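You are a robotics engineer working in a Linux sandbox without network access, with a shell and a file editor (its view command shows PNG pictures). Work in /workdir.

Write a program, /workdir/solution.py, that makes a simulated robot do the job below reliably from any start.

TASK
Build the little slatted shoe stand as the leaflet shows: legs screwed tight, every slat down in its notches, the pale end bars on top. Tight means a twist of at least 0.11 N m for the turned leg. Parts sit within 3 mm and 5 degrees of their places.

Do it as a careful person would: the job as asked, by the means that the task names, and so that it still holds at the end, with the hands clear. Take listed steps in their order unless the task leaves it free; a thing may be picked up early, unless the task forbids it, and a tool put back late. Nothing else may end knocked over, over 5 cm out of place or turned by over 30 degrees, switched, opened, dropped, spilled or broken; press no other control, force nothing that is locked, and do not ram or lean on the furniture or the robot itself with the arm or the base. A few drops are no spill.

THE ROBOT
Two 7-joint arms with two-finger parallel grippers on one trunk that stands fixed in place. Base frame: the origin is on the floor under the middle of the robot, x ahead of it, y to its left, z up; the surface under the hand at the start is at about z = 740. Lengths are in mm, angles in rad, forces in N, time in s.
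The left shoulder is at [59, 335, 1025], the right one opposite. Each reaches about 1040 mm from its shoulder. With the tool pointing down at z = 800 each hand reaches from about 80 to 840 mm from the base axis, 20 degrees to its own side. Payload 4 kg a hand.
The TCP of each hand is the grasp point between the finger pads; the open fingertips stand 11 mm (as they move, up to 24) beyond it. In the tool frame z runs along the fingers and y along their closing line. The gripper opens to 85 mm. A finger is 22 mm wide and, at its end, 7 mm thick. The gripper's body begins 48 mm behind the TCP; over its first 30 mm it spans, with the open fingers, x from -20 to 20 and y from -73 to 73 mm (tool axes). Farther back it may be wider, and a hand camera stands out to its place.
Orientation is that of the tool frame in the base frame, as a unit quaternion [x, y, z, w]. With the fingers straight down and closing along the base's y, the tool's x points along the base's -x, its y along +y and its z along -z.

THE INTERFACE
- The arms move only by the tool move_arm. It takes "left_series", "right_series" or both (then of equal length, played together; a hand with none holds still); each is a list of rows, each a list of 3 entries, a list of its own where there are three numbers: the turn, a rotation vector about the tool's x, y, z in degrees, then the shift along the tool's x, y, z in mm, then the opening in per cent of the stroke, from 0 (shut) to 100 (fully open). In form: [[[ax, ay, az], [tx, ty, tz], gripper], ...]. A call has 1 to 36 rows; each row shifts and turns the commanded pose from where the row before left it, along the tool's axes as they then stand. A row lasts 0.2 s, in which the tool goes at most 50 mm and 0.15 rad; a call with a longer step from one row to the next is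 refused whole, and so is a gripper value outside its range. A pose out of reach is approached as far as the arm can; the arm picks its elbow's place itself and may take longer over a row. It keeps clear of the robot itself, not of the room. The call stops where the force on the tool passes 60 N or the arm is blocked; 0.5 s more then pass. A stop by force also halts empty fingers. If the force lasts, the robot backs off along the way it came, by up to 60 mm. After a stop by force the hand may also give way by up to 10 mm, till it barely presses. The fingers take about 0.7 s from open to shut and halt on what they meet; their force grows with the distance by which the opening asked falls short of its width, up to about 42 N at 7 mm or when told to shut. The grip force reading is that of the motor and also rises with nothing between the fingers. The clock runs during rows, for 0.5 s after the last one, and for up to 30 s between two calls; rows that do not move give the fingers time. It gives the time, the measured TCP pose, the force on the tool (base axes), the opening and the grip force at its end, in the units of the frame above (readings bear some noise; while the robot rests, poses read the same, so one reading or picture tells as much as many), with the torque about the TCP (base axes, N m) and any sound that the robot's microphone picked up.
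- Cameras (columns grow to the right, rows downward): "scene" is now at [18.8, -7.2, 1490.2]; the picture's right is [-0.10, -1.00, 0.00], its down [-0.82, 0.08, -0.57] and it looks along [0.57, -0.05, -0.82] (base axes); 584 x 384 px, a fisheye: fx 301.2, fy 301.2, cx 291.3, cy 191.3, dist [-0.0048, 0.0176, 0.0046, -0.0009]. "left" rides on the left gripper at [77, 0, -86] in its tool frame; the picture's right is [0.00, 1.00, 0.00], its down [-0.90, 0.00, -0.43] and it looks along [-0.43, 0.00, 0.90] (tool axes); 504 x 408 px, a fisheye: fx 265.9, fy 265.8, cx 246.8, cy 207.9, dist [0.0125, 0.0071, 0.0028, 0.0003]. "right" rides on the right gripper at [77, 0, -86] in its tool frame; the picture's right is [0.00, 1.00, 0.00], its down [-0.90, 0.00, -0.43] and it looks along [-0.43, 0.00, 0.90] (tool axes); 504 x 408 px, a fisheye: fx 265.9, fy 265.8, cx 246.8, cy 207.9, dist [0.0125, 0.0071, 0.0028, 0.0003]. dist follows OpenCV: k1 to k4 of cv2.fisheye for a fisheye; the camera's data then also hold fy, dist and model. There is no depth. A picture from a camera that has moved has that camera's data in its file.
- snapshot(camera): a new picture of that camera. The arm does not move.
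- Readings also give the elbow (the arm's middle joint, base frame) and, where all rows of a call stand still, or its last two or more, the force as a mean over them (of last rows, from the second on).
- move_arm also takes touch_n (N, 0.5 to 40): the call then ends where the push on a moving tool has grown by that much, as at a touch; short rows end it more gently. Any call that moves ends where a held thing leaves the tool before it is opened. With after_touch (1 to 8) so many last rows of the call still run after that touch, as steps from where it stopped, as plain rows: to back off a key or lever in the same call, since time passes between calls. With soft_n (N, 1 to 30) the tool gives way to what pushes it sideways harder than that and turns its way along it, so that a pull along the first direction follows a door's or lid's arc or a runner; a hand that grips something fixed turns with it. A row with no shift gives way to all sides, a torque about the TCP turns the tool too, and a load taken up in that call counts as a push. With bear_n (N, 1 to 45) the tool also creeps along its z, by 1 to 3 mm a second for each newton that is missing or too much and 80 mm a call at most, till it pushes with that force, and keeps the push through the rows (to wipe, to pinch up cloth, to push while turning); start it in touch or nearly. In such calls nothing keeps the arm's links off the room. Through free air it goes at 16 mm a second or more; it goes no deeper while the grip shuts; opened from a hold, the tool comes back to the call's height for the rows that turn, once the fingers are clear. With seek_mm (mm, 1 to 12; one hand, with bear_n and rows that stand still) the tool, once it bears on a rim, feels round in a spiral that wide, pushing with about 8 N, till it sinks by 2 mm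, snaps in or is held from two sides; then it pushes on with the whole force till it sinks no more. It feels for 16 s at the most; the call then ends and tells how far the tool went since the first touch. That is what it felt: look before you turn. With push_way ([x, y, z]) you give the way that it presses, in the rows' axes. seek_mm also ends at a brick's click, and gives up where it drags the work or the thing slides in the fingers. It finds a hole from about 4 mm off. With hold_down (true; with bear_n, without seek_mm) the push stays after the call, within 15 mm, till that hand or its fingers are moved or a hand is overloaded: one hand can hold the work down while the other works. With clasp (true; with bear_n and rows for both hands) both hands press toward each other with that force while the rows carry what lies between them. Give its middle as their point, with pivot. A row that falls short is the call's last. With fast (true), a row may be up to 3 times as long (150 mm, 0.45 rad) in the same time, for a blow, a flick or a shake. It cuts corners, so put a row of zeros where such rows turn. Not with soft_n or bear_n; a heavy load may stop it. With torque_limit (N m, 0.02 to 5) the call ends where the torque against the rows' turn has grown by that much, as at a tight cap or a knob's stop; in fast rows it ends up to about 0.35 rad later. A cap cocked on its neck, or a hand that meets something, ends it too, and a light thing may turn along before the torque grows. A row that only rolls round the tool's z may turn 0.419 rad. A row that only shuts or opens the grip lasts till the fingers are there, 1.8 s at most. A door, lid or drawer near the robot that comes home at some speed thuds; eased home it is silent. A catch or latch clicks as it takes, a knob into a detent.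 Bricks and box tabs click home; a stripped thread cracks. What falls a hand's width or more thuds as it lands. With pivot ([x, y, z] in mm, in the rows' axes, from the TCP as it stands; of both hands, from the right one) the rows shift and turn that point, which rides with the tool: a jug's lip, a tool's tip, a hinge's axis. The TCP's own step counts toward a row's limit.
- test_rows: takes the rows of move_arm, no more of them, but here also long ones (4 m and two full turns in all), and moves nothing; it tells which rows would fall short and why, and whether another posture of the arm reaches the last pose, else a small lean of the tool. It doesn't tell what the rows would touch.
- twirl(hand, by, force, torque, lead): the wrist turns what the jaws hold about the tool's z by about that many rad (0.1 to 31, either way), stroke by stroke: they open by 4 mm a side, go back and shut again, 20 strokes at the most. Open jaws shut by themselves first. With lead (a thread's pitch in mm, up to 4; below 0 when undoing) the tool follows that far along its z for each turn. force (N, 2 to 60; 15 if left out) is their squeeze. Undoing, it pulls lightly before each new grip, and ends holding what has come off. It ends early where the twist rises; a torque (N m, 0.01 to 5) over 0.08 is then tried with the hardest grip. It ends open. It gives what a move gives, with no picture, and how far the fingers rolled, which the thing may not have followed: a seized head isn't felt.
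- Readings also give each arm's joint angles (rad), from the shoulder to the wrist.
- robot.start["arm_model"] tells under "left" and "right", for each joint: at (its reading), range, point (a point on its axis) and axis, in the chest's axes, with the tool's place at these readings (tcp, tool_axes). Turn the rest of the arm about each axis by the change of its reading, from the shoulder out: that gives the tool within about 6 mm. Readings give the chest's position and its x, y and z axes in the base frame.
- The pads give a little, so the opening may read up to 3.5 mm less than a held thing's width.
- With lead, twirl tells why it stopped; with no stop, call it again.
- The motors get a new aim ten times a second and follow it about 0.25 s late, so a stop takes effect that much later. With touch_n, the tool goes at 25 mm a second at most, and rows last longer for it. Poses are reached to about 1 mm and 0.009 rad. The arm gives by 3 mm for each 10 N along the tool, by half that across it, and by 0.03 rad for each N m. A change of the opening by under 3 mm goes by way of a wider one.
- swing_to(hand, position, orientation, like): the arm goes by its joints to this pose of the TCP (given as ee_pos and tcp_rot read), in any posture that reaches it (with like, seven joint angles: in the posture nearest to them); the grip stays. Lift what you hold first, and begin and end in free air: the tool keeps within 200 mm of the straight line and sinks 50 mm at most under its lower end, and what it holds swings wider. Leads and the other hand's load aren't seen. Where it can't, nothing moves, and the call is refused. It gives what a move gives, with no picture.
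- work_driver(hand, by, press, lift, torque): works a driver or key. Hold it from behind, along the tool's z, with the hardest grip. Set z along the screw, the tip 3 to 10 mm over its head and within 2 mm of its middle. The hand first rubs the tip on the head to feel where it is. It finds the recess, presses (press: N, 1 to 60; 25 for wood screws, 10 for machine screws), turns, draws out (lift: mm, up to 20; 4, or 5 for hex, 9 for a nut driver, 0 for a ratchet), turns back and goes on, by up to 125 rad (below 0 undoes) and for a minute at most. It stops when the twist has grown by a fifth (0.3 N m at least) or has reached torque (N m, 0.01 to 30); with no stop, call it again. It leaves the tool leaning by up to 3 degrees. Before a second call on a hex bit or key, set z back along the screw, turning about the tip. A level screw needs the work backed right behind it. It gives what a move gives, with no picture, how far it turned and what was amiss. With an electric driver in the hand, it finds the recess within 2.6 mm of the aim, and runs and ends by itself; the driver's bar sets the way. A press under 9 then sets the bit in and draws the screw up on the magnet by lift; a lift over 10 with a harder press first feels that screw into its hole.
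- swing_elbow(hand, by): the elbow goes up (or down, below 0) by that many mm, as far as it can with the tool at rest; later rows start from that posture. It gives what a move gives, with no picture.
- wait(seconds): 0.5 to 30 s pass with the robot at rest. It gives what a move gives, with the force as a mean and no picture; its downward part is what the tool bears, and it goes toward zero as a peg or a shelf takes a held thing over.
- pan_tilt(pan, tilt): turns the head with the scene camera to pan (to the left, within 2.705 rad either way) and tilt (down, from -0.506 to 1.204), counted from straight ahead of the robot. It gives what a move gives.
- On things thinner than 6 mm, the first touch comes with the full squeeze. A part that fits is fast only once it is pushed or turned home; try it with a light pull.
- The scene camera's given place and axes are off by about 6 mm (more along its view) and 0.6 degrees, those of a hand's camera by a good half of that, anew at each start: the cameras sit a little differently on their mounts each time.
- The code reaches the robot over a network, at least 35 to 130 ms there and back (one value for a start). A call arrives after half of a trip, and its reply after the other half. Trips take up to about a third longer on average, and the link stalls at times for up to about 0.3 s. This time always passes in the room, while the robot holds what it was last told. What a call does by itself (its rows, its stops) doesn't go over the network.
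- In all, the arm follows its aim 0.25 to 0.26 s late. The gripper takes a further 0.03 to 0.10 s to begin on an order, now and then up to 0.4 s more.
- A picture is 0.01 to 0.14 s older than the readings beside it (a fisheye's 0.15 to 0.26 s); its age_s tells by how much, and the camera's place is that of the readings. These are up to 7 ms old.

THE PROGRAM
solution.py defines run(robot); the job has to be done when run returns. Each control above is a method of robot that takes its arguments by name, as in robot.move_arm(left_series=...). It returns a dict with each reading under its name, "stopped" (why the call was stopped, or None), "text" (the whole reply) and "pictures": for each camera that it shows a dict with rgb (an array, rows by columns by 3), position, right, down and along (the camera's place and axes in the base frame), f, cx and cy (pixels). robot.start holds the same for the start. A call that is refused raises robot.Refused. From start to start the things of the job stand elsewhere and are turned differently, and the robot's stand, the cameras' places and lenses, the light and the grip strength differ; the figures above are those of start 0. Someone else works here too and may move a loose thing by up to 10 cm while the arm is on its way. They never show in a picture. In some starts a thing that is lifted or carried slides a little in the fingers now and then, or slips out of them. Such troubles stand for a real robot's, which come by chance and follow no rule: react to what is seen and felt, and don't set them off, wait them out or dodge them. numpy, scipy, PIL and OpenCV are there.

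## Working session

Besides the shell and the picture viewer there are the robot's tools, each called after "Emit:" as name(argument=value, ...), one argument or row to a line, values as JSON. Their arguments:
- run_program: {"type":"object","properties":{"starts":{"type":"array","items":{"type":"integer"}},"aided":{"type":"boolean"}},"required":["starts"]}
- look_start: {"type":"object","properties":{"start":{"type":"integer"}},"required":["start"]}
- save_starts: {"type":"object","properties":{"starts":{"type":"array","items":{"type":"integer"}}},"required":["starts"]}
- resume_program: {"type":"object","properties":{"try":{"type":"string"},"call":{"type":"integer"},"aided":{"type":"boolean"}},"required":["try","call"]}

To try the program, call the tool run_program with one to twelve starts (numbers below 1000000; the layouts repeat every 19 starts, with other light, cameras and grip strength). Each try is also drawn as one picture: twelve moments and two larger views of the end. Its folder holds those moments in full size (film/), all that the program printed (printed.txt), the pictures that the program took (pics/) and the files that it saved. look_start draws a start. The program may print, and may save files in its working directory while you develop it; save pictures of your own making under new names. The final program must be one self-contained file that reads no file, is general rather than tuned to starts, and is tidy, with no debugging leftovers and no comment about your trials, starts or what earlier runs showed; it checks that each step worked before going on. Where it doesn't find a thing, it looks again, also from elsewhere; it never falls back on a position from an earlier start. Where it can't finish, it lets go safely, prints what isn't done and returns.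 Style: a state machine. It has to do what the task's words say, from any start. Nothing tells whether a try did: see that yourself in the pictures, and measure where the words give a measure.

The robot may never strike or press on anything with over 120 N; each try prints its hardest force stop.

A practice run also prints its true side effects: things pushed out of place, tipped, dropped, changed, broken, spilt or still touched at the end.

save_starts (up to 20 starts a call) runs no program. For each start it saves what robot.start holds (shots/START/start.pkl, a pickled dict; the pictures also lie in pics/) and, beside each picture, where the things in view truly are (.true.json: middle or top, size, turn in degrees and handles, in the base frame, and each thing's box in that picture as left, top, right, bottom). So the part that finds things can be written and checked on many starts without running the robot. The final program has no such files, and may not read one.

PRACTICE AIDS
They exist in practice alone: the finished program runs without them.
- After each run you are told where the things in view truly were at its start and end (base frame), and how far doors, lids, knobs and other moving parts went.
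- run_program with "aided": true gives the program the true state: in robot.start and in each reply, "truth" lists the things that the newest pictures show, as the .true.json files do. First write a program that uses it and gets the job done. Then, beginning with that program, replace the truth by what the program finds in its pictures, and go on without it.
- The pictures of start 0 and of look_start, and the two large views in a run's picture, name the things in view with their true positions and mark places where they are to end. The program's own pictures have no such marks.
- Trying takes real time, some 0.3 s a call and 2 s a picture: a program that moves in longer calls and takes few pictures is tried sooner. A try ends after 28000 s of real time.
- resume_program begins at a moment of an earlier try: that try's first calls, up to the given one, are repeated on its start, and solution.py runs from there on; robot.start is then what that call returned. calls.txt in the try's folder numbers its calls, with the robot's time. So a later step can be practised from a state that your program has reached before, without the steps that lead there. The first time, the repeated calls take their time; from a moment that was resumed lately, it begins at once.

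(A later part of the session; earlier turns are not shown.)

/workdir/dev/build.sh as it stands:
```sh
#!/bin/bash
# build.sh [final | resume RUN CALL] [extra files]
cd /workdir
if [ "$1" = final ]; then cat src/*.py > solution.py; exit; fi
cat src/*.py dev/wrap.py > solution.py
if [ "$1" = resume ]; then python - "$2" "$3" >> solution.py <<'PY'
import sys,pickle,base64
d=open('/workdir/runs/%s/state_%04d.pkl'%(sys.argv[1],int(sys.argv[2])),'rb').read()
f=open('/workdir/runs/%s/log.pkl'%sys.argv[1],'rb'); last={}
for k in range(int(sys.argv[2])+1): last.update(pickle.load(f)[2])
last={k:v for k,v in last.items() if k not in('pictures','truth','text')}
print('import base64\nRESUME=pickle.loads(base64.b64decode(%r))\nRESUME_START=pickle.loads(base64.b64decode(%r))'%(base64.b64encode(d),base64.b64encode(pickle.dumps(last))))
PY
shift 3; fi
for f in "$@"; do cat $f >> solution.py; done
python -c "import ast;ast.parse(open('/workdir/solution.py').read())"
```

```bash
cd /workdir; cat src/e_planner.py
```

```text
# --------------------------------------------------------------------------------------- planning

LOOK_HEIGHT = 70.0      # of the tool over a grasp, for the last look at the part
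HOVER = 9.0             # of a part over the rim of its place
RELEASE = 5.0           # by which the fingers open to let go
TALLEST = MAT_Z + LEG_LENGTH


def grasps_of(thing):
    """Tool poses on a part, counted from the part, with a cost for each."""
    shape, result = thing.shape, []
    if shape is LEG:
        lying = tilt_of(thing.pose) > deg(20)
        for yaw, lean in itertools.product(range(0, 360, 180 if lying else 30), (0, 15, -15, 30, -30, 45, -45, 55, -55)):
            tip = pose(0, 0, LEG_SHOULDER - 10, deg(yaw)) @ DOWN @ pose(pitch=deg(lean))
            result.append((tip @ pose(z=-14 if abs(lean) < 40 else -19), abs(lean) / 15))
    else:
        turn = pose(roll=np.pi / 2 * quarter_turns(thing))
        half = np.abs(turn[:3, :3].T @ shape.half)
        spread = 22.0 if shape is RAIL else 14.0
        for yaw, lean, offset, rise in itertools.product((0, 180), range(-30, 31, 10), range(-3, 4), (0, 2.5, 5, 9, 13)):
            tip = 3.0 + rise + 11 * np.sin(deg(abs(lean))) - half[2] + (4 if shape is RAIL else 0)
            if tip < half[2] - 3:
                tool = turn @ pose(offset * spread, 0, tip, deg(yaw)) @ DOWN @ pose(pitch=deg(lean)) @ pose(z=-24)
                result.append((tool, abs(lean) / 12 + abs(offset) ** 1.3 * 0.8 + rise / 1.5))
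    return np.array([tool for tool, _ in result]), np.array([cost for _, cost in result])


def quarter_turns(thing):
    """How many quarter turns about its length a part is from lying the right way up."""
    return 0 if thing.shape is LEG else int(np.round(np.arctan2(-thing.pose[2, 1], thing.pose[2, 2]) / (np.pi / 2)))


def grip_width(thing):
    return 2 * thing.shape.half[2 if quarter_turns(thing) % 2 else 1]


@dataclass
class Plan:
    arm: Arm
    part: Thing
    grasp: np.ndarray       # the tool's pose, counted from the part
    opening: float
    target: np.ndarray      # the part's pose at its place or at a free spot
    turn: float             # about the vertical, to the one of its like poses that the part takes there
    place: Place            # None at a free spot


class Planner:
    """Chooses parts, hands and grasps, and finds ways over the table."""

    def __init__(self, scene, arms):
        self.scene, self.arms = scene, arms
        self.known = {}     # openings found for grasps, while the scene stays the same

    def gap(self, tool, width, but=None):
        """The least room that the hand has at this pose."""
        skin = apply(tool, hand_skin(round(width)))
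        skin = skin[skin[:, 2] < MAT_Z + 10]
        room = (skin[:, 2] - self.scene.ground(skin)).min(initial=10.0) + 1.0
        if room < 0:
            return room
        points = self.scene.cloud(but, apply(tool, (0, 0, -90)), 210)
        points = apply(inverse(tool), points[points[:, 2] > tool[2, 3] - 50])
        distances = box_distance(points[(np.abs(points[:, :2]) < (115, 83)).all(1)], hand_boxes(width))
        distances[:, 4:] -= 3.0     # all but the fingers' ends keep further off
        return min(room, distances.min(initial=np.inf))

    def opening(self, tool, width, but, spares=(22, 14, 9, 6)):
        """The widest opening that leaves room round the fingers, and its cost."""
        for rank, spare in enumerate(spares):
            if self.gap(tool, width + spare, but) > min(spare / 3, 3.0) and self.gap(tool, width, but) > 2.0:
                return width + spare, 0.7 * rank
        return None, np.inf

    def plan(self, parts, goals, active=None):
        """The cheapest way to bring one of the parts to one of the goals, each a pose and its place or None."""
        options, limit = [], np.inf
        for part, arm in itertools.product(parts, self.arms):
            grasps, costs = grasps_of(part)
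            picks = part.pose @ grasps
            costs = costs + arm.strain(picks) + (arm is not active) + 2.0 * part.failures
            costs[arm.stretch(shifted(picks, z=LOOK_HEIGHT)) > FULL_REACH - 4] = np.inf
            for (target, place), turn in itertools.product(goals, part.shape.turns):
                puts = shifted(turned(target, turn) @ grasps, z=HOVER + (place.depth if place else 0))
                total = (costs + arm.strain(puts) + np.abs(arm.roll_joint(puts) - arm.roll_joint(picks)) / 2
                         + norm(part.middle[:2] - target[:2, 3]) / 150)
                if place and part.shape is LEG:     # it is screwed on with the tool on its axis
                    total[grasps[:, 2, 2] > -0.999] = np.inf
                options += [(total[i], part, arm, i, grasps[i], target, turn, place) for i in np.flatnonzero(total < limit)]
        best, known = None, self.known
        for cost, part, arm, index, grasp, target, turn, place in sorted(options, key=lambda option: option[0]):
            if cost >= limit:
                break
            width = grip_width(part)
            if (part, index) not in known:
                known[part, index] = self.opening(part.pose @ grasp, width, part)
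            opening, extra = known[part, index]
            if cost + extra < limit and self.opening(turned(target, turn) @ grasp, width, part, (RELEASE,))[0]:
                best, limit = Plan(arm, part, grasp, opening, target, turn, place), cost + extra
        return best

    def free_spots(self, part, near):
        """Poses on the mat with room all round for this part, the nearest to a place first."""
        scene, chart = self.scene, self.scene.chart(5.0)
        taken = scene.heights(chart, scene.things(part), 30.0) > 0
        spots = []
        yaws = {LEG: (0,), RAIL: (0, 90, 180, 270)}.get(part.shape, (90, 0))
        for x, y, yaw in itertools.product(range(-420, 421, 30), range(-240, 261, 25), yaws):
            spot = scene.laid(part.shape, scene.mat.pose @ pose(x, y, 0, deg(yaw)), np.inf)
            points = apply(spot, part.shape.skin[::3])
            if not taken[chart.cells(points)].any() and scene.ground(points, -8.0).min() == MAT_Z:
                spots.append(spot)
        return sorted(spots, key=lambda spot: norm(spot[:2, 3] - near[:2]))

    def tipped(self, part, spot):
        """The pose at a spot from which a part that lies on its side falls a quarter turn toward upright."""
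        turns = quarter_turns(part)
        half = part.shape.half[[2, 1] if turns % 2 else [1, 2]]
        roll = -turns * np.pi / 2 + np.sign(turns) * (np.arctan2(*half) + deg(12))
        return self.scene.laid(part.shape, spot @ pose(roll=roll), np.inf)

    def next_move(self, parts, goals, active):
        self.known = {}
        upright = [part for part in parts if not quarter_turns(part)]
        return self.plan(upright, goals, active) or self.plan_relay(parts, goals, active)

    def plan_relay(self, parts, goals, active):
        """Moves a part to a free spot from which it can be brought to one of the goals."""
        middle = np.mean([target[:3, 3] for target, _ in goals], axis=0)
        for part in sorted(parts, key=lambda each: norm(each.middle - middle) + 200 * each.failures):
            near = part.middle if quarter_turns(part) else np.array([middle[0] - 170, middle[1] / 2])
            for spot in self.free_spots(part, near)[:120:3]:
                found = self.plan([part], [(self.tipped(part, spot) if quarter_turns(part) else spot, None)], active)
                if found and (quarter_turns(part) or self.plan([Thing(part.shape, spot)], goals)):
                    return found
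        return None

    def plan_put_away(self, arm):
        """Finds a free spot for the part that the hand holds, however it holds it."""
        part, grasp = Thing(arm.held.shape, arm.tool @ arm.held.pose), inverse(arm.held.pose)
        for spot in self.free_spots(part, part.middle):
            for turn in sorted(part.shape.turns, key=lambda each: arm.strain(shifted(turned(spot, each) @ grasp, z=HOVER))):
                tool = turned(spot, turn) @ grasp
                if arm.strain(shifted(tool, z=HOVER)) < np.inf and self.gap(tool, arm.width + RELEASE) > 0:
                    return Plan(arm, part, grasp, arm.width + RELEASE, spot, turn, None)
        return None

    def frame_shift(self, leeway):
        """The least shift of the frame that brings all studs within easy reach, as far as there is room."""
        scene = self.scene
        tools = np.array([scene.frame.pose @ pose(x, y, BLOCK_TOP + LEG_SHOULDER + 25) @ DOWN for x, y in STUDS])
        points = np.vstack([apply(thing.pose, thing.shape.skin) for thing in (scene.leaflet, *scene.loose)])
        outline = np.array([box(-168, 168, -78, 78, -50, 50)])
        points = points[box_distance(apply(inverse(scene.frame.pose), points), outline)[:, 0] < leeway + 10]

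        def gap(shift):
            local = apply(inverse(shifted(scene.frame.pose, *shift)), points)
            return box_distance(local, outline).min(initial=np.inf)

        def cost(shift):
            worst = np.min([arm.stretch(shifted(tools, *shift)) for arm in self.arms], axis=0).max()
            return max(worst - (EASY_REACH - 4), 0) + 0.01 * norm(shift)

        least = min(gap((0, 0)), 8.0)
        shifts = [shift for shift in itertools.product(range(-40, 1, 4), range(-40, 41, 4))
                  if norm(shift) <= leeway and min(gap(shift), gap(np.array(shift) / 2)) >= least]
        return np.array(min(shifts, key=cost), float)

    def route(self, arm, goal, floor=0.0):
        """Poses that lift the hand and its part over all things and bring it straight down to the goal."""
        scene, chart = self.scene, self.scene.chart(5.0)
        points = hand_skin(round(max(arm.width, arm.opening)))
        if arm.held:
            points = np.vstack([points, apply(arm.held.pose, arm.held.shape.skin)])
        legs = [thing for thing in scene.loose if thing.shape is LEG]
        straight = [arm.aim, *arm.between(arm.aim, goal, 35.0, 0.135)]
        bow = np.sin(np.linspace(0, np.pi, len(straight)))[:, None] * unit(arm.shoulder[:2] - goal[:2, 3])
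        for round_legs, margin, over in ((110, 25, 20), (40, 20, 15), (10, 8, 8)):
            heights = np.maximum(scene.heights(chart, scene.things(), margin), scene.heights(chart, legs, round_legs))
            heights = np.maximum(heights, max(floor, MAT_Z))
            for detour in (0, 80, 160):
                poses = np.array([shifted(tool, *(detour * way)) for tool, way in zip(straight, bow)])
                clouds = [apply(tool, points) for tool in poses]
                z = poses[:, 2, 3] + [max((heights[chart.cells(each)] + over - each[:, 2]).max(), 0) for each in clouds]
                z = np.max([z, np.r_[z[1:], z[-1]], np.r_[z[0], z[:-1]]], axis=0)
                poses[:, 2, 3] = np.minimum(np.maximum.accumulate(z), np.maximum.accumulate(z[::-1])[::-1])
                if arm.stretch(poses).max() < max(FULL_REACH - 3, arm.stretch(arm.aim) + 1):
                    return [*poses, goal]
        raise Mishap(f"the {arm.name} arm has no free way to its goal")
```

```bash
cd /workdir; cat src/f_builder.py
```

```text
# ---------------------------------------------------------------------------------- state machine

class State(Enum):
    CALIBRATE = auto()      # find the frame, calibrate the hand cameras on it and find the parts
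    CHOOSE = auto()         # pick the next part, its place, the hand and the grasp
    MAKE_ROOM = auto()      # draw the frame nearer if a stud is out of reach
    LOOK = auto()           # measure the part once more from just above it
    GRASP = auto()
    INSERT = auto()         # carry the part to its place and lower it until it is in
    SCREW = auto()
    VERIFY = auto()         # let go and see that the part sits
    SET_DOWN = auto()       # put the part on a free spot, to take it anew
    RECOVER = auto()        # after a mishap: empty the hand
    SURVEY = auto()         # look over the whole table again
    INSPECT = auto()        # look over the finished stand
    FINISH = auto()


# Viewpoints of the left hand, mirrored for the right one: x and y from the frame's middle, z, yaw, lean, roll.
TABLE_VIEWS = [(-170, 400, 1000, 200), (10, 480, 1000, 180), (-130, 330, 1000, 90), (60, 300, 1000, 90),
               (15, 170, 1000, 0), (-150, 170, 1000, 0)]
FURTHER_VIEWS = [(-200, 150, 1000, 180), (-60, 520, 1000, 250), (100, 380, 1000, 135), (-200, 450, 1000, 60),
                 (60, 400, 1000, 30), (-250, 60, 1000, 20)]
FRAME_VIEWS = [(-70, 60, 945, 0, -30), (-20, 110, 965, 0, 0, 30), (0, 20, 860, 0), (-20, 40, 945, 90),
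               (-40, 40, 945, 180)]
STAND_VIEWS = [(-10, 90, 1000, 0), (-140, 90, 975, 0, -30)]

TIGHTENING_TORQUE = 0.2     # N m
THREAD_PITCH = 1.25
FRAME_LEEWAY = 38.0         # how far the frame may be drawn from where it stood
MOST_MISHAPS = 20
NUDGES = [(0, 0), (0, 0), (0.8, 0), (-0.8, 0), (0, 0.8), (0, -0.8), (1, 1), (-1, -1), (1, -1), (-1, 1)]


class Builder:
    def __init__(self, robot):
        self.link = Link(robot)
        self.arms = [Arm(self.link, "right"), Arm(self.link, "left")]
        self.scene = self.planner = self.plan = self.active = None
        self.first_frame = None
        self.mishaps = self.idle_surveys = self.pulls = 0

    def run(self):
        handlers = {State.CALIBRATE: self.calibrate, State.CHOOSE: self.choose, State.MAKE_ROOM: self.make_room,
                    State.LOOK: self.look, State.GRASP: self.grasp, State.INSERT: self.insert,
                    State.SCREW: self.screw, State.VERIFY: self.verify, State.SET_DOWN: self.set_down,
                    State.RECOVER: self.recover, State.SURVEY: self.survey, State.INSPECT: self.inspect}
        state = State.CALIBRATE
        while state is not State.FINISH:
            try:
                state = handlers[state]()
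            except Mishap as mishap:
                self.say(f"{state.name.lower()}: {mishap.args[0]}")
                self.mishaps += 1
                state = State.RECOVER if self.mishaps <= MOST_MISHAPS else State.FINISH
        self.finish()

    def say(self, text):
        print(f"[{self.link.readings['time']:6.0f} s] {text}")

    # Moving and looking

    def go(self, arm, goal, floor=0.0):
        if self.active not in (None, arm):
            self.park(self.active)
        self.active = arm
        arm.move(*self.planner.route(arm, goal, floor))

    def park(self, arm):
        arm.opening = STROKE
        arm.move(*self.planner.route(arm, parking_pose(arm), TALLEST))
        self.active = None

    def tour(self, arm, stops):
        x, y = self.scene.frame.middle[:2]
        views, arm.opening = [], STROKE
        for dx, dy, z, yaw, lean, roll in ((*stop, 0, 0)[:6] for stop in stops):
            goal = pointing(x + dx, y + arm.side * dy, z, arm.side * yaw, lean, -arm.side * roll)
            self.go(arm, arm.within_reach(goal), TALLEST)
            views.append(arm.view())
        return views

    def arms_in_turn(self):
        return sorted(self.arms, key=lambda arm: arm is not self.active)

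    def measure_held(self, view, passes=FINE):
        """Finds how the part lies in the fingers; it may have slid there."""
        arm = self.plan.arm
        shape, guess = arm.held.shape, view.tool @ arm.held.pose
        tight, loose = ((2, 1, 2), (1, 2, 0.01 if shape is LEG else 1)), ((12, 1.5, 8), (2, 12, 0.01 if shape is LEG else 1))
        found = fit([view], shape, guess, slack(*tight), (), passes)
        if not found.good(0.7):
            guesses = [guess @ pose(x) @ pose(z=z, pitch=deg(pitch)) for x, z, pitch in SLIDES]
            found = max([found] + [fit([view], shape, each, slack(*loose)) for each in guesses], key=lambda each: each.score)
        if not found.good(0.5):
            raise Mishap(f"the {shape.name} isn't seen in the {arm.name} hand")
        arm.held.pose = inverse(view.tool) @ found.pose
        return Thing(shape, found.pose)

    def let_go(self, arm):
        """Opens a little, draws the fingers off the part and rises to where the camera sees it."""
        shape, arm.held = self.plan.part.shape, None
        arm.grip(STROKE if shape is LEG else arm.width + RELEASE)
        sideways = arm.aim[:3, 1]
        clear = shifted(arm.aim, *(24 * unit(np.array([0, 0, 1.0]) - sideways[2] * sideways)))
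        arm.play(arm.between(arm.aim, clear, 8.0, 0.1))
        arm.opening = STROKE
        arm.move(arm.within_reach(shifted(clear, z=LOOK_HEIGHT - 24)))

    # States

    def calibrate(self):
        for arm in self.arms:
            arm.opening = STROKE
            high = shifted(arm.aim, z=max(1050 - arm.aim[2, 3], 0))
            arm.move(high, *arm.between(high, parking_pose(arm), 40.0, 0.135))
        frame = self.spot_frame()
        self.scene = Scene(frame, shifted(frame, 10, 0, MAT_Z - frame[2, 3]))
        self.planner = Planner(self.scene, self.arms)
        views = [view for arm in self.arms for view in self.tour(arm, TABLE_VIEWS + FRAME_VIEWS)]
        near = [view for view in views if norm(view.eye[:2] - frame[:2, 3]) < 330]
        frame, mounts = calibrate(near, frame, ())
        for view in views:
            view.set_mount(mounts[view.camera])
        checks = [fit([view], FRAME, frame, slack(0.1, 0.01), passes=FINE[-1:]) for view in near]
        if np.mean([check.good(0.55) for check in checks]) < 0.8:
            self.scene = None
            raise Mishap("the views of the frame don't agree")
        self.link.mounts, self.first_frame = mounts, frame
        self.scene = Scene(frame, find_mat(views, frame[:3, 3]).pose)
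        self.planner = Planner(self.scene, self.arms)
        self.find_parts(views)
        return State.CHOOSE

    def spot_frame(self):
        chart = Chart((250, -500), (950, 500), 3.0)
        for pan, tilt in ((0, 0.95), (0, 0.75), (0.4, 0.95), (-0.4, 0.95)):
            self.link.call("pan_tilt", pan=pan, tilt=tilt)
            view = self.link.view("scene")
            image = chart.hull([view], [view.clear], "red", MAT_Z + FRAME_HEIGHT)
            for x, y, yaw in chart.matches(image, FRAME_TEMPLATE, 0.5, 3):
                guess = pose(x, y, MAT_Z + FRAME_HEIGHT, yaw)
                found = fit([view], FRAME, guess, slack((20, 20, 0.01), (0.01, 0.01, 5)), passes=COARSE[1:4])
                if found.good(0.35):
                    return found.pose
        raise Mishap("the frame isn't seen")

    def find_parts(self, views):
        scene = self.scene
        scene.find_parts(views)
        if any(scene.missing(shape) > 0 for shape in PARTS):
            scene.find_parts(views + [view for arm in self.arms_in_turn() for view in self.tour(arm, FURTHER_VIEWS)])
        self.say("loose: " + ", ".join(f"{sum(each.shape is shape for each in scene.loose)} x {shape.name}" for shape in PARTS))

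    def choose(self):
        scene, planner = self.scene, self.planner
        places = scene.open_places()
        if not places:
            return State.INSPECT
        shape = places[0].shape
        if shape is LEG:
            if self.pulls < 2 and not scene.built(LEG) and self.frame_shift().any():
                return State.MAKE_ROOM
            places = [place for place in places if place.pose[1, 3] < 0] or places      # the far studs come first
        parts = [thing for thing in scene.loose if thing.shape is shape]
        goals = [(scene.target(place), place) for place in places]
        self.plan = planner.next_move(parts, goals, self.active)
        if self.plan:
            return State.LOOK
        self.say(f"no {shape.name} can be brought to its place")
        self.idle_surveys += 1
        return State.SURVEY if self.idle_surveys <= 2 else State.FINISH

    def frame_shift(self):
        return self.planner.frame_shift(FRAME_LEEWAY - norm((self.scene.frame.pose - self.first_frame)[:2, 3]))

    def make_room(self):
        scene, shift = self.scene, self.frame_shift()
        self.pulls += 1
        grasps = [pose(x, 0, -13, yaw) @ DOWN @ pose(z=-24) for x in (-STUD_X, STUD_X) for yaw in (-np.pi / 2, np.pi / 2)]
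        options = [(arm.strain(shifted(scene.frame.pose @ grasp, z=LOOK_HEIGHT)), arm, grasp)
                   for arm in self.arms for grasp in grasps if self.planner.gap(scene.frame.pose @ grasp, 38, scene.frame) > 2]
        cost, arm, grasp = min(options, key=lambda option: option[0], default=(np.inf, None, None))
        if cost == np.inf:
            return State.CHOOSE
        self.say(f"drawing the frame by {shift} mm")
        self.go(arm, shifted(scene.frame.pose @ grasp, z=LOOK_HEIGHT))
        if not scene.locate_stand([arm.view()]):
            raise Mishap("the frame isn't where it was")
        self.close_on(arm, scene.frame.pose @ grasp, 38, 24)
        before = arm.tool
        blocked = arm.feel(shifted(arm.aim, *shift), 20)
        scene.frame.pose = shifted(scene.frame.pose, *(arm.tool - before)[:2, 3])
        arm.grip(34)
        arm.move(shifted(arm.aim, z=30), step=10.0)
        arm.opening = STROKE
        arm.move(shifted(arm.aim, z=LOOK_HEIGHT - 30))
        if blocked or not scene.locate_stand([arm.view()]):
            raise Mishap("the frame did not follow")
        return State.CHOOSE

    def look(self):
        scene, arm, part = self.scene, self.plan.arm, self.plan.part
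        arm.opening = STROKE
        self.go(arm, shifted(part.pose @ self.plan.grasp, z=LOOK_HEIGHT))
        view, before = arm.view(), part.pose
        if not scene.refresh(view, part):
            scene.loose.remove(part)
            raise Mishap(f"the {part.shape.name} isn't where it was")
        change = to_twist(inverse(before) @ part.pose)
        return State.GRASP if norm(change[:3]) < 4 and norm(change[3:]) < deg(6) else State.CHOOSE

    def close_on(self, arm, tool, opening, width):
        """Lowers the open fingers round a thing and shuts them on it."""
        sideways = tool[:3, 1]
        up = unit(np.array([0, 0, 1.0]) - sideways[2] * sideways)
        arm.opening = opening
        arm.move(shifted(tool, *(45 * up)), step=10.0)
        arm.play(arm.between(arm.aim, shifted(tool, *(26 * up)), 4.0, 0.1))
        touched = arm.feel(tool, 6.0, 3.0)
        if touched and (arm.tool - tool)[:3, 3] @ up > 2.5:
            arm.move(shifted(tool, z=LOOK_HEIGHT))
            raise Mishap("the fingers met something on the way down")
        arm.sharpen_aim()
        arm.grip(0)
        if not width - 4 < arm.width < width + 3:
            found = arm.width
            arm.grip(opening)
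            arm.move(shifted(tool, z=LOOK_HEIGHT))
            raise Mishap(f"the fingers shut at {found:.0f} mm, not at {width:.0f} mm")

    def grasp(self):
        plan, arm, part = self.plan, self.plan.arm, self.plan.part
        part.failures += 1
        self.close_on(arm, part.pose @ plan.grasp, plan.opening, grip_width(part))
        part.failures -= 1
        arm.held = Thing(part.shape, inverse(arm.tool) @ part.pose)
        if part.shape is LEG:       # its y is to lie along the closing line
            arm.held.pose = arm.held.pose @ pose(yaw=np.arctan2(-arm.held.pose[1, 0], arm.held.pose[1, 1]))
        arm.held.pose[1, 3] -= apply(arm.held.pose, (0, 0, LEG_SHOULDER if part.shape is LEG else 0))[1]
        self.scene.loose.remove(part)
        arm.move(shifted(arm.aim, z=4), shifted(arm.aim, z=30), step=12.0)
        self.measure_held(arm.view(), COARSE[1:])
        return State.INSERT if plan.place else State.SET_DOWN

    def tool_at(self, target):
        """The tool's pose that brings the held part to this pose, turned as planned."""
        plan, held = self.plan, self.plan.arm.held
        if held.shape is LEG:
            planned = turned(target, plan.turn) @ plan.grasp
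            tool = target @ inverse(held.pose)
            return turned_about(tool, target, yaw_of(planned @ inverse(tool)))
        return turned(target, plan.turn) @ inverse(held.pose)

    def insert(self):
        scene, arm, place = self.scene, self.plan.arm, self.plan.place
        self.go(arm, shifted(self.tool_at(scene.target(place)), z=place.depth + HOVER))
        for nudge in NUDGES:
            view = arm.view()
            part = self.measure_held(view)
            if not scene.locate_stand([view], [part]):
                raise Mishap("the stand isn't where it was")
            for rail in (each for each in scene.places if each.shape is RAIL and each.seated is not None):
                found = scene.locate_built([view], rail, slack((0.7, 0.7, 0.3), (0.3, 0.1, 0.3)), [part])
                if found.good(0.6, 60):
                    scene.seat(rail, found.pose)
            seat = self.tool_at(scene.target(place))
            if not self.fit_to_insert(seat):
                raise Mishap(f"the {place.shape.name} has slid too far in the fingers")
            scale = 1.0 if place.shape is SLAT else 1.8
            aim = shifted(seat, *(scale * np.array(nudge)))
            arm.move(shifted(aim, z=place.depth + HOVER), step=5.0)
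            arm.play(arm.between(arm.aim, shifted(aim, z=place.depth + 3), 1.0, 0.1))
            arm.sharpen_aim()
            arm.feel(shifted(aim, z=-3), 4.0 if place.shape in (SLAT, LEG) else 7.0, 1.5 if place.shape is SLAT else 2.0)
            if (arm.tool - seat)[2, 3] < (8.0 if place.shape is LEG else 2.6):
                return State.SCREW if place.shape is LEG else State.VERIFY
            arm.move(shifted(aim, z=place.depth + HOVER), step=5.0)
        self.plan.part.failures += 1
        raise Mishap(f"{place.name} doesn't go in")

    def fit_to_insert(self, seat):
        arm, place = self.plan.arm, self.plan.place
        if place.shape is LEG and (seat[2, 2] > -np.cos(deg(2.5)) or norm(arm.held.pose[:2, 3]) > 5):
            return False
        return arm.stretch(shifted(seat, z=place.depth + HOVER)) < FULL_REACH and self.planner.gap(seat, arm.width) > 0

    def screw(self):
        arm, rolled = self.plan.arm, 0.0
        arm.held = None
        while rolled < 45:
            reply = self.link.call("twirl", hand=arm.name, by=25, force=20, torque=TIGHTENING_TORQUE, lead=THREAD_PITCH)
            arm.take_bearings()
            arm.opening = arm.width
            rolled += max(abs(reply["fingers rolled"]), 5.0)
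            if reply["stopped"] and "torque asked for" in reply["stopped"]:
                return State.VERIFY
        self.let_go(arm)
        raise Mishap(f"{self.plan.place.name} doesn't come tight")

    def verify(self):
        scene, arm, place = self.scene, self.plan.arm, self.plan.place
        self.let_go(arm)
        views = [arm.view()]
        scene.locate_stand(views, [Thing(place.shape, scene.target(place))])
        found = scene.locate_built(views, place, SEATED[place.shape is LEG])
        if found.good(0.55) and scene.seat(place, found.pose):
            self.say(f"{place.name} is in")
            self.idle_surveys = 0
            return State.CHOOSE
        if found.good(0.55):
            scene.loose.append(Thing(place.shape, tidied(place.shape, found.pose)))
        raise Mishap(f"{place.name} doesn't sit in its place")

    def set_down(self):
        scene, plan, arm = self.scene, self.plan, self.plan.arm
        self.go(arm, shifted(self.tool_at(plan.target), z=HOVER))
        self.measure_held(arm.view())
        tool = self.tool_at(plan.target)
        arm.move(shifted(tool, z=HOVER), step=10.0)
        arm.feel(shifted(tool, z=-6), 3.0, 1.5)
        if (arm.tool - tool)[2, 3] > 5:
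            arm.move(shifted(tool, z=30))
            raise Mishap("the spot isn't free")
        part = Thing(arm.held.shape, arm.tool @ arm.held.pose, plan.part.failures)
        self.let_go(arm)
        self.say(f"a {part.shape.name} is set down to be taken anew")
        if not scene.settle(arm.view(), part):
            raise Mishap(f"the {part.shape.name} did not stay where it was put")
        return State.CHOOSE

    def recover(self):
        if self.scene is None:
            return State.CALIBRATE
        for arm in self.arms:
            if arm.held:
                self.plan = self.planner.plan_put_away(arm)
                if self.plan is None:
                    return State.FINISH
                return State.SET_DOWN
        return State.SURVEY

    def survey(self):
        views = [view for arm in self.arms_in_turn() for view in self.tour(arm, TABLE_VIEWS)]
        self.check_stand(views)
        self.find_parts(views)
        return State.CHOOSE

    def check_stand(self, views):
        """Measures the stand; parts that are no longer in their places count as missing."""
        scene = self.scene
        views = sorted(views, key=lambda view: norm(view.eye - scene.frame.middle))[:4]
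        if not scene.locate_stand(views):
            raise Mishap("the stand isn't where it was")
        for place in scene.places:
            if place.seated is not None:
                found = scene.locate_built(views, place, SEATED[place.shape is LEG])
                if found.count >= 40 and not (found.good(0.45) and scene.seat(place, found.pose)):
                    self.say(f"{place.name} is not in its place")
                    place.seated = None

    def inspect(self):
        self.check_stand([view for arm in self.arms_in_turn() for view in self.tour(arm, STAND_VIEWS)])
        return State.SURVEY if self.scene.open_places() else State.FINISH

    def finish(self):
        if self.active:
            self.park(self.active)
        undone = [place.name for place in self.scene.places if place.seated is None] if self.scene else ["everything"]
        self.say("not done: " + ", ".join(undone) if undone else "the shoe stand is built")


def parking_pose(arm):
    return pointing(250, arm.side * 560, 1100, arm.side * 150)


def turned_about(T, centre, yaw):
    return turned(centre, yaw) @ inverse(centre) @ T


PARTS = (SLAT, LEG, RAIL, BAR)
SEATED = {False: slack(2.0, (1.5, 1.5, 1.5)), True: slack((1, 1, 3), (0.5, 0.5, 0.01))}
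SLIDES = [(x, 0, 0) for x in (-12, 0, 12)] + [(0, -6, 0)] + [(0, 0, pitch) for pitch in (-12, 12)]


def run(robot):
    Builder(robot).run()
```

```bash
cd /workdir; cat dev/lib.py dev/t8.py dev/t11.py dev/mont.py; ls start0/pics; ls shots | head -30
```

```text
import sys,glob,pickle,json,time
sys.path.insert(0,'/workdir/dev')
for f in sorted(glob.glob('/workdir/src/*.py')): exec(compile(open(f).read(),f,'exec'))
np.set_printoptions(precision=2,suppress=True,linewidth=200)
def save(name,im):
    if im.dtype!=np.uint8: im=(np.clip(np.nan_to_num(im),0,1)*255).astype(np.uint8)
    cv2.imwrite('/workdir/view/'+name,cv2.cvtColor(im,cv2.COLOR_RGB2BGR) if im.ndim==3 else im)
def zoom(im,k): return cv2.resize(im,None,fx=k,fy=k,interpolation=cv2.INTER_CUBIC)
MP=np.stack(np.meshgrid(np.arange(300,750,12.),np.arange(-450,450,12.),[749.]),-1).reshape(-1,3)
def views_of(run,mounts=None):
    log=pickle.load(open(f'/workdir/runs/{run}/log.pkl','rb')); last={}; out=[]
    for n,kw,r in log:
        last.update(r)
        if n=='snapshot':
            c=kw['camera']; T=w=None
            if c!='scene':
                T=np.eye(4); T[:3,:3]=Rotation.from_quat(last[c+'_tcp_rot']).as_matrix(); T[:3,3]=last[c+'_ee_pos']; w=last[c+'_width']
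            out.append(View(r['pictures'][c],c,(mounts or {}).get(c,np.eye(4)),MP,T,w))
    return out,log
def truth(i):
    seen={}
    for c in ['scene','left','right']:
        for t in json.load(open(f'/workdir/shots/{i%19}/pics/000_{c}.true.json'))['things']: seen[tuple(t['centre'])]=t
    return list(seen.values())
def overlay(v,things,k=2,im=None,col=(0,255,0),others=()):
    im=zoom(v.rgb,k) if im is None else im
    for t in things:
        e=visible_edges(v,t,others)
        for u in e.pixels: cv2.circle(im,(int((u[0]+.5)*k*4-2),int((u[1]+.5)*k*4-2)),4,col,-1,cv2.LINE_AA,2)
    return im
def ps(T): return '%.1f %.1f %.1f | %.1f %.1f %.1f'%(*T[:3,3],*Rotation.from_matrix(T[:3,:3]).as_euler('ZYX',degrees=True))
from lib import *
def report(sc,i):
    T=truth(i); used=set()
    for t in T:
        sh={'slat':SLAT,'notched rail':RAIL,'pale end bar':BAR,'turned leg':LEG}[t['name']]
        c=[x for x in sc.loose if x.shape is sh]
        if not c: print('  MISSING',t); continue
        x=min(c,key=lambda x:norm(x.middle-t['centre'])); e=x.middle-t['centre']; tl=np.degrees(tilt_of(x.pose)); tt=min(t['tilt'],180-t['tilt'])
        if np.abs(e).max()>1.7 or abs(tl-tt)>3: print('  ',t['name'],t['centre'],t['yaw'],t['tilt'],'err',e,ps(x.pose))
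    print('  missing',[sc.missing(s) for s in (SLAT,LEG,RAIL,BAR)],'legs',[ps(x.pose) for x in sc.loose if x.shape is LEG])
if __name__=='__main__':
  for i in map(int,sys.argv[1:]):
    F,m=pickle.load(open(f'cal{i}.pkl','rb'))
    V,log=views_of(f'006_start{i}',m); V=V[1:]; t0=time.time()
    f=find_mat(V[:4]+V[9:13],F[:3,3]+[30,40,0]); t1=time.time()
    sc=Scene(F,f.pose); sc.find_parts(V); t2=time.time()
    print(i,'mat',ps(inverse(F)@f.pose),'%.2f'%f.score,'%.1f %.1f'%(t1-t0,t2-t1)); report(sc,i)
    pickle.dump((f.pose,[(t.shape.name,t.pose) for t in sc.loose]),open(f'sc{i}.pkl','wb'))
from lib import *
import lib
# offline: plan the whole job on the detected scenes
class FakeRobot:
    Refused=Exception
    def __init__(s,start): s.start=start
for i in map(int,sys.argv[1:]):
    F,m=pickle.load(open(f'cal{i}.pkl','rb')); M,L=pickle.load(open(f'sc{i}.pkl','rb')); F[2,3]=786
    b=Builder(FakeRobot(pickle.load(open(f'/workdir/shots/{i}/start.pkl','rb'))))
    b.scene=s=Scene(F,M); b.planner=Planner(s,b.arms); sh={x.name:x for x in PARTS}; s.loose=[Thing(sh[n],p) for n,p in L]; b.first_frame=F.copy()
    print('start',i)
    for k in range(40):
        t0=time.time(); st=b.choose(); dt=time.time()-t0
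        if st is State.MAKE_ROOM: sh_=b.frame_shift(); print('  shift',sh_); s.frame.pose=shifted(s.frame.pose,*sh_); b.pulls+=1; continue
        if st is not State.LOOK: print(st); break
        p=b.plan; a=p.arm; b.active=a; pick=p.part.pose@p.grasp; put=turned(p.target,p.turn)@p.grasp
        a.aim=shifted(pick,z=30); a.held=Thing(p.part.shape,inverse(p.grasp)); s.loose.remove(p.part); a.opening=0
        b.link.readings[a.name+'_joint angles']=[0]*6+[a.roll_joint(a.aim)]; b.link.readings[a.name+'_width']=26
        t0=time.time()
        try: r=b.planner.route(a,shifted(put,z=HOVER+(p.place.depth if p.place else 0))); rs='n%d zmax %.0f'%(len(r),max(x[2,3] for x in r))
        except Mishap as e: rs='NO ROUTE'
        print('  %-5s %-13s from %4.0f %4.0f g %s op %2.0f st %3.0f %3.0f q7 %4.0f %4.0f %s  %.1fs %.1fs'%(a.name,p.place.name if p.place else '@%.0f,%.0f'%tuple(p.target[:2,3]),*p.part.pose[:2,3],ps(p.grasp@DOWN),p.opening,a.stretch(pick),a.stretch(put),np.degrees(a.roll_joint(pick)),np.degrees(a.roll_joint(put)),rs,dt,time.time()-t0))
        a.held=None
        if p.place: p.place.seated=p.place.pose
        else: s.loose.append(Thing(p.part.shape,s.laid(p.part.shape,pose(*p.target[:3,3],yaw_of(p.target)))))
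import sys
from PIL import Image, ImageDraw
def mont(out, files, scale=1.5, cols=2, crop=None, rot=0):
    ims=[]
    for f in files:
        im=Image.open(f).convert('RGB')
        if crop: im=im.crop(crop)
        if rot: im=im.rotate(rot)
        im=im.resize((int(im.width*scale),int(im.height*scale)),Image.LANCZOS)
        ImageDraw.Draw(im).text((4,4),f.split('/')[-1],fill=(255,255,0))
        ims.append(im)
    w=max(i.width for i in ims); h=max(i.height for i in ims)
    W=Image.new('RGB',(w*min(cols,len(ims)),h*((len(ims)+cols-1)//cols)))
    for j,im in enumerate(ims): W.paste(im,((j%cols)*w,(j//cols)*h))
    W.save(out)
if __name__=='__main__':
    import argparse
    a=argparse.ArgumentParser(); a.add_argument('files',nargs='+'); a.add_argument('-s',type=float,default=1.5); a.add_argument('-c',type=int,default=2); a.add_argument('-o',default='/workdir/view/m.png'); a.add_argument('--crop'); a.add_argument('-r',type=int,default=0)
    a=a.parse_args(); mont(a.o,a.files,a.s,a.c,tuple(map(int,a.crop.split(','))) if a.crop else None,a.r)
000_left.json
000_left.png
000_right.json
000_right.png
000_scene.json
000_scene.png
0
1
10
11
12
13
14
15
16
17
18
2
3
4
5
6
7
8
9
```

```bash
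cd /workdir; dev/build.sh; wc -l solution.py
```

```text
1714 solution.py
```

Emit:
run_program(
  starts=[3],
  aided=true,
)

```text
start 3: the program ran to its end; ended at 298 s after 150 calls; force stops 0; side effects: none; picture: runs/007_start3/film.png
truly, at the start (base frame, mm): notched rail middle [491.0, -369.0, 760.0], turned 0.0 degrees; pale end bar middle [571.0, -242.0, 755.0], turned 0.0 degrees; notched rail middle [507.0, -428.0, 760.0], turned -4.0 degrees; pale end bar middle [520.0, -530.0, 746.0], turned -11.0 degrees; slat middle [517.0, 346.0, 756.0], turned 94.0 degrees; slat middle [360.0, 338.0, 756.0], turned -77.0 degrees; slat middle [407.0, 255.0, 756.0], turned -85.0 degrees; slat middle [388.0, 170.0, 756.0], turned -90.0 degrees; slat middle [344.0, 121.0, 756.0], turned 89.0 degrees; slat middle [388.0, 38.0, 756.0], turned -90.0 degrees; slat middle [366.0, -30.0, 756.0], turned -67.0 degrees; slat middle [388.0, -94.0, 756.0], turned -90.0 degrees; slat middle [388.0, -160.0, 756.0], turned -90.0 degrees; slat middle [388.0, -226.0, 756.0], turned -90.0 degrees; slat middle [388.0, -292.0, 756.0], turned -90.0 degrees; turned leg middle [652.0, 367.0, 828.0], turned 178.0 degrees
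truly, at the end (base frame, mm): notched rail middle [491.0, -369.0, 760.0], turned 0.0 degrees; pale end bar middle [571.0, -242.0, 755.0], turned 0.0 degrees; notched rail middle [507.0, -428.0, 760.0], turned -4.0 degrees; pale end bar middle [520.0, -530.0, 746.0], turned -11.0 degrees; slat middle [517.0, 346.0, 756.0], turned 94.0 degrees; slat middle [360.0, 338.0, 756.0], turned -77.0 degrees; slat middle [407.0, 255.0, 756.0], turned -85.0 degrees; slat middle [420.0, 191.0, 756.0], turned -90.0 degrees; slat middle [344.0, 121.0, 756.0], turned 88.0 degrees; slat middle [566.0, 33.0, 789.0], turned -90.0 degrees; slat middle [366.0, -30.0, 756.0], turned -67.0 degrees; slat middle [388.0, -94.0, 756.0], turned -90.0 degrees; slat middle [388.0, -160.0, 756.0], turned -90.0 degrees; slat middle [388.0, -226.0, 756.0], turned -90.0 degrees; slat middle [388.0, -292.0, 756.0], turned -90.0 degrees; turned leg middle [652.0, 367.0, 828.0], turned 178.0 degrees
[    89 s] loose: 11 x slat, 4 x leg, 2 x rail, 2 x end bar
[   199 s] lower slat 4 is in
[   213 s] grasp: the slat isn't seen in the left hand
[   217 s] set_down: the slat isn't seen in the left hand
[   221 s] set_down: the slat isn't seen in the left hand
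[   225 s] set_down: the slat isn't seen in the left hand
[   229 s] set_down: the slat isn't seen in the left hand
[   233 s] set_down: the slat isn't seen in the left hand
[   237 s] set_down: the slat isn't seen in the left hand
[   241 s] set_down: the slat isn't seen in the left hand
[   245 s] set_down: the slat isn't seen in the left hand
[   249 s] set_down: the slat isn't seen in the left hand
[   252 s] set_down: the slat isn't seen in the left hand
[   256 s] set_down: the slat isn't seen in the left hand
[   260 s] set_down: the slat isn't seen in the left hand
[   264 s] set_down: the slat isn't seen in the left hand
[   268 s] set_down: the slat isn't seen in the left hand
[   272 s] set_down: the slat isn't seen in the left hand
[   276 s] set_down: the slat isn't seen in the left hand
[   280 s] set_down: the slat isn't seen in the left hand
[   284 s] set_down: the slat isn't seen in the left hand
[   288 s] set_down: the slat isn't seen in the left hand
[   292 s] set_down: the slat isn't seen in the left hand
[   298 s] not done: lower slat 1, lower slat 2, lower slat 3, lower slat 5, leg 1, leg 2, leg 3, leg 4, rail 1, rail 2, upper slat 1, upper slat 2, upper slat 3, upper slat 4, upper slat 5, upper slat 6, end bar 1, end bar 2
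```

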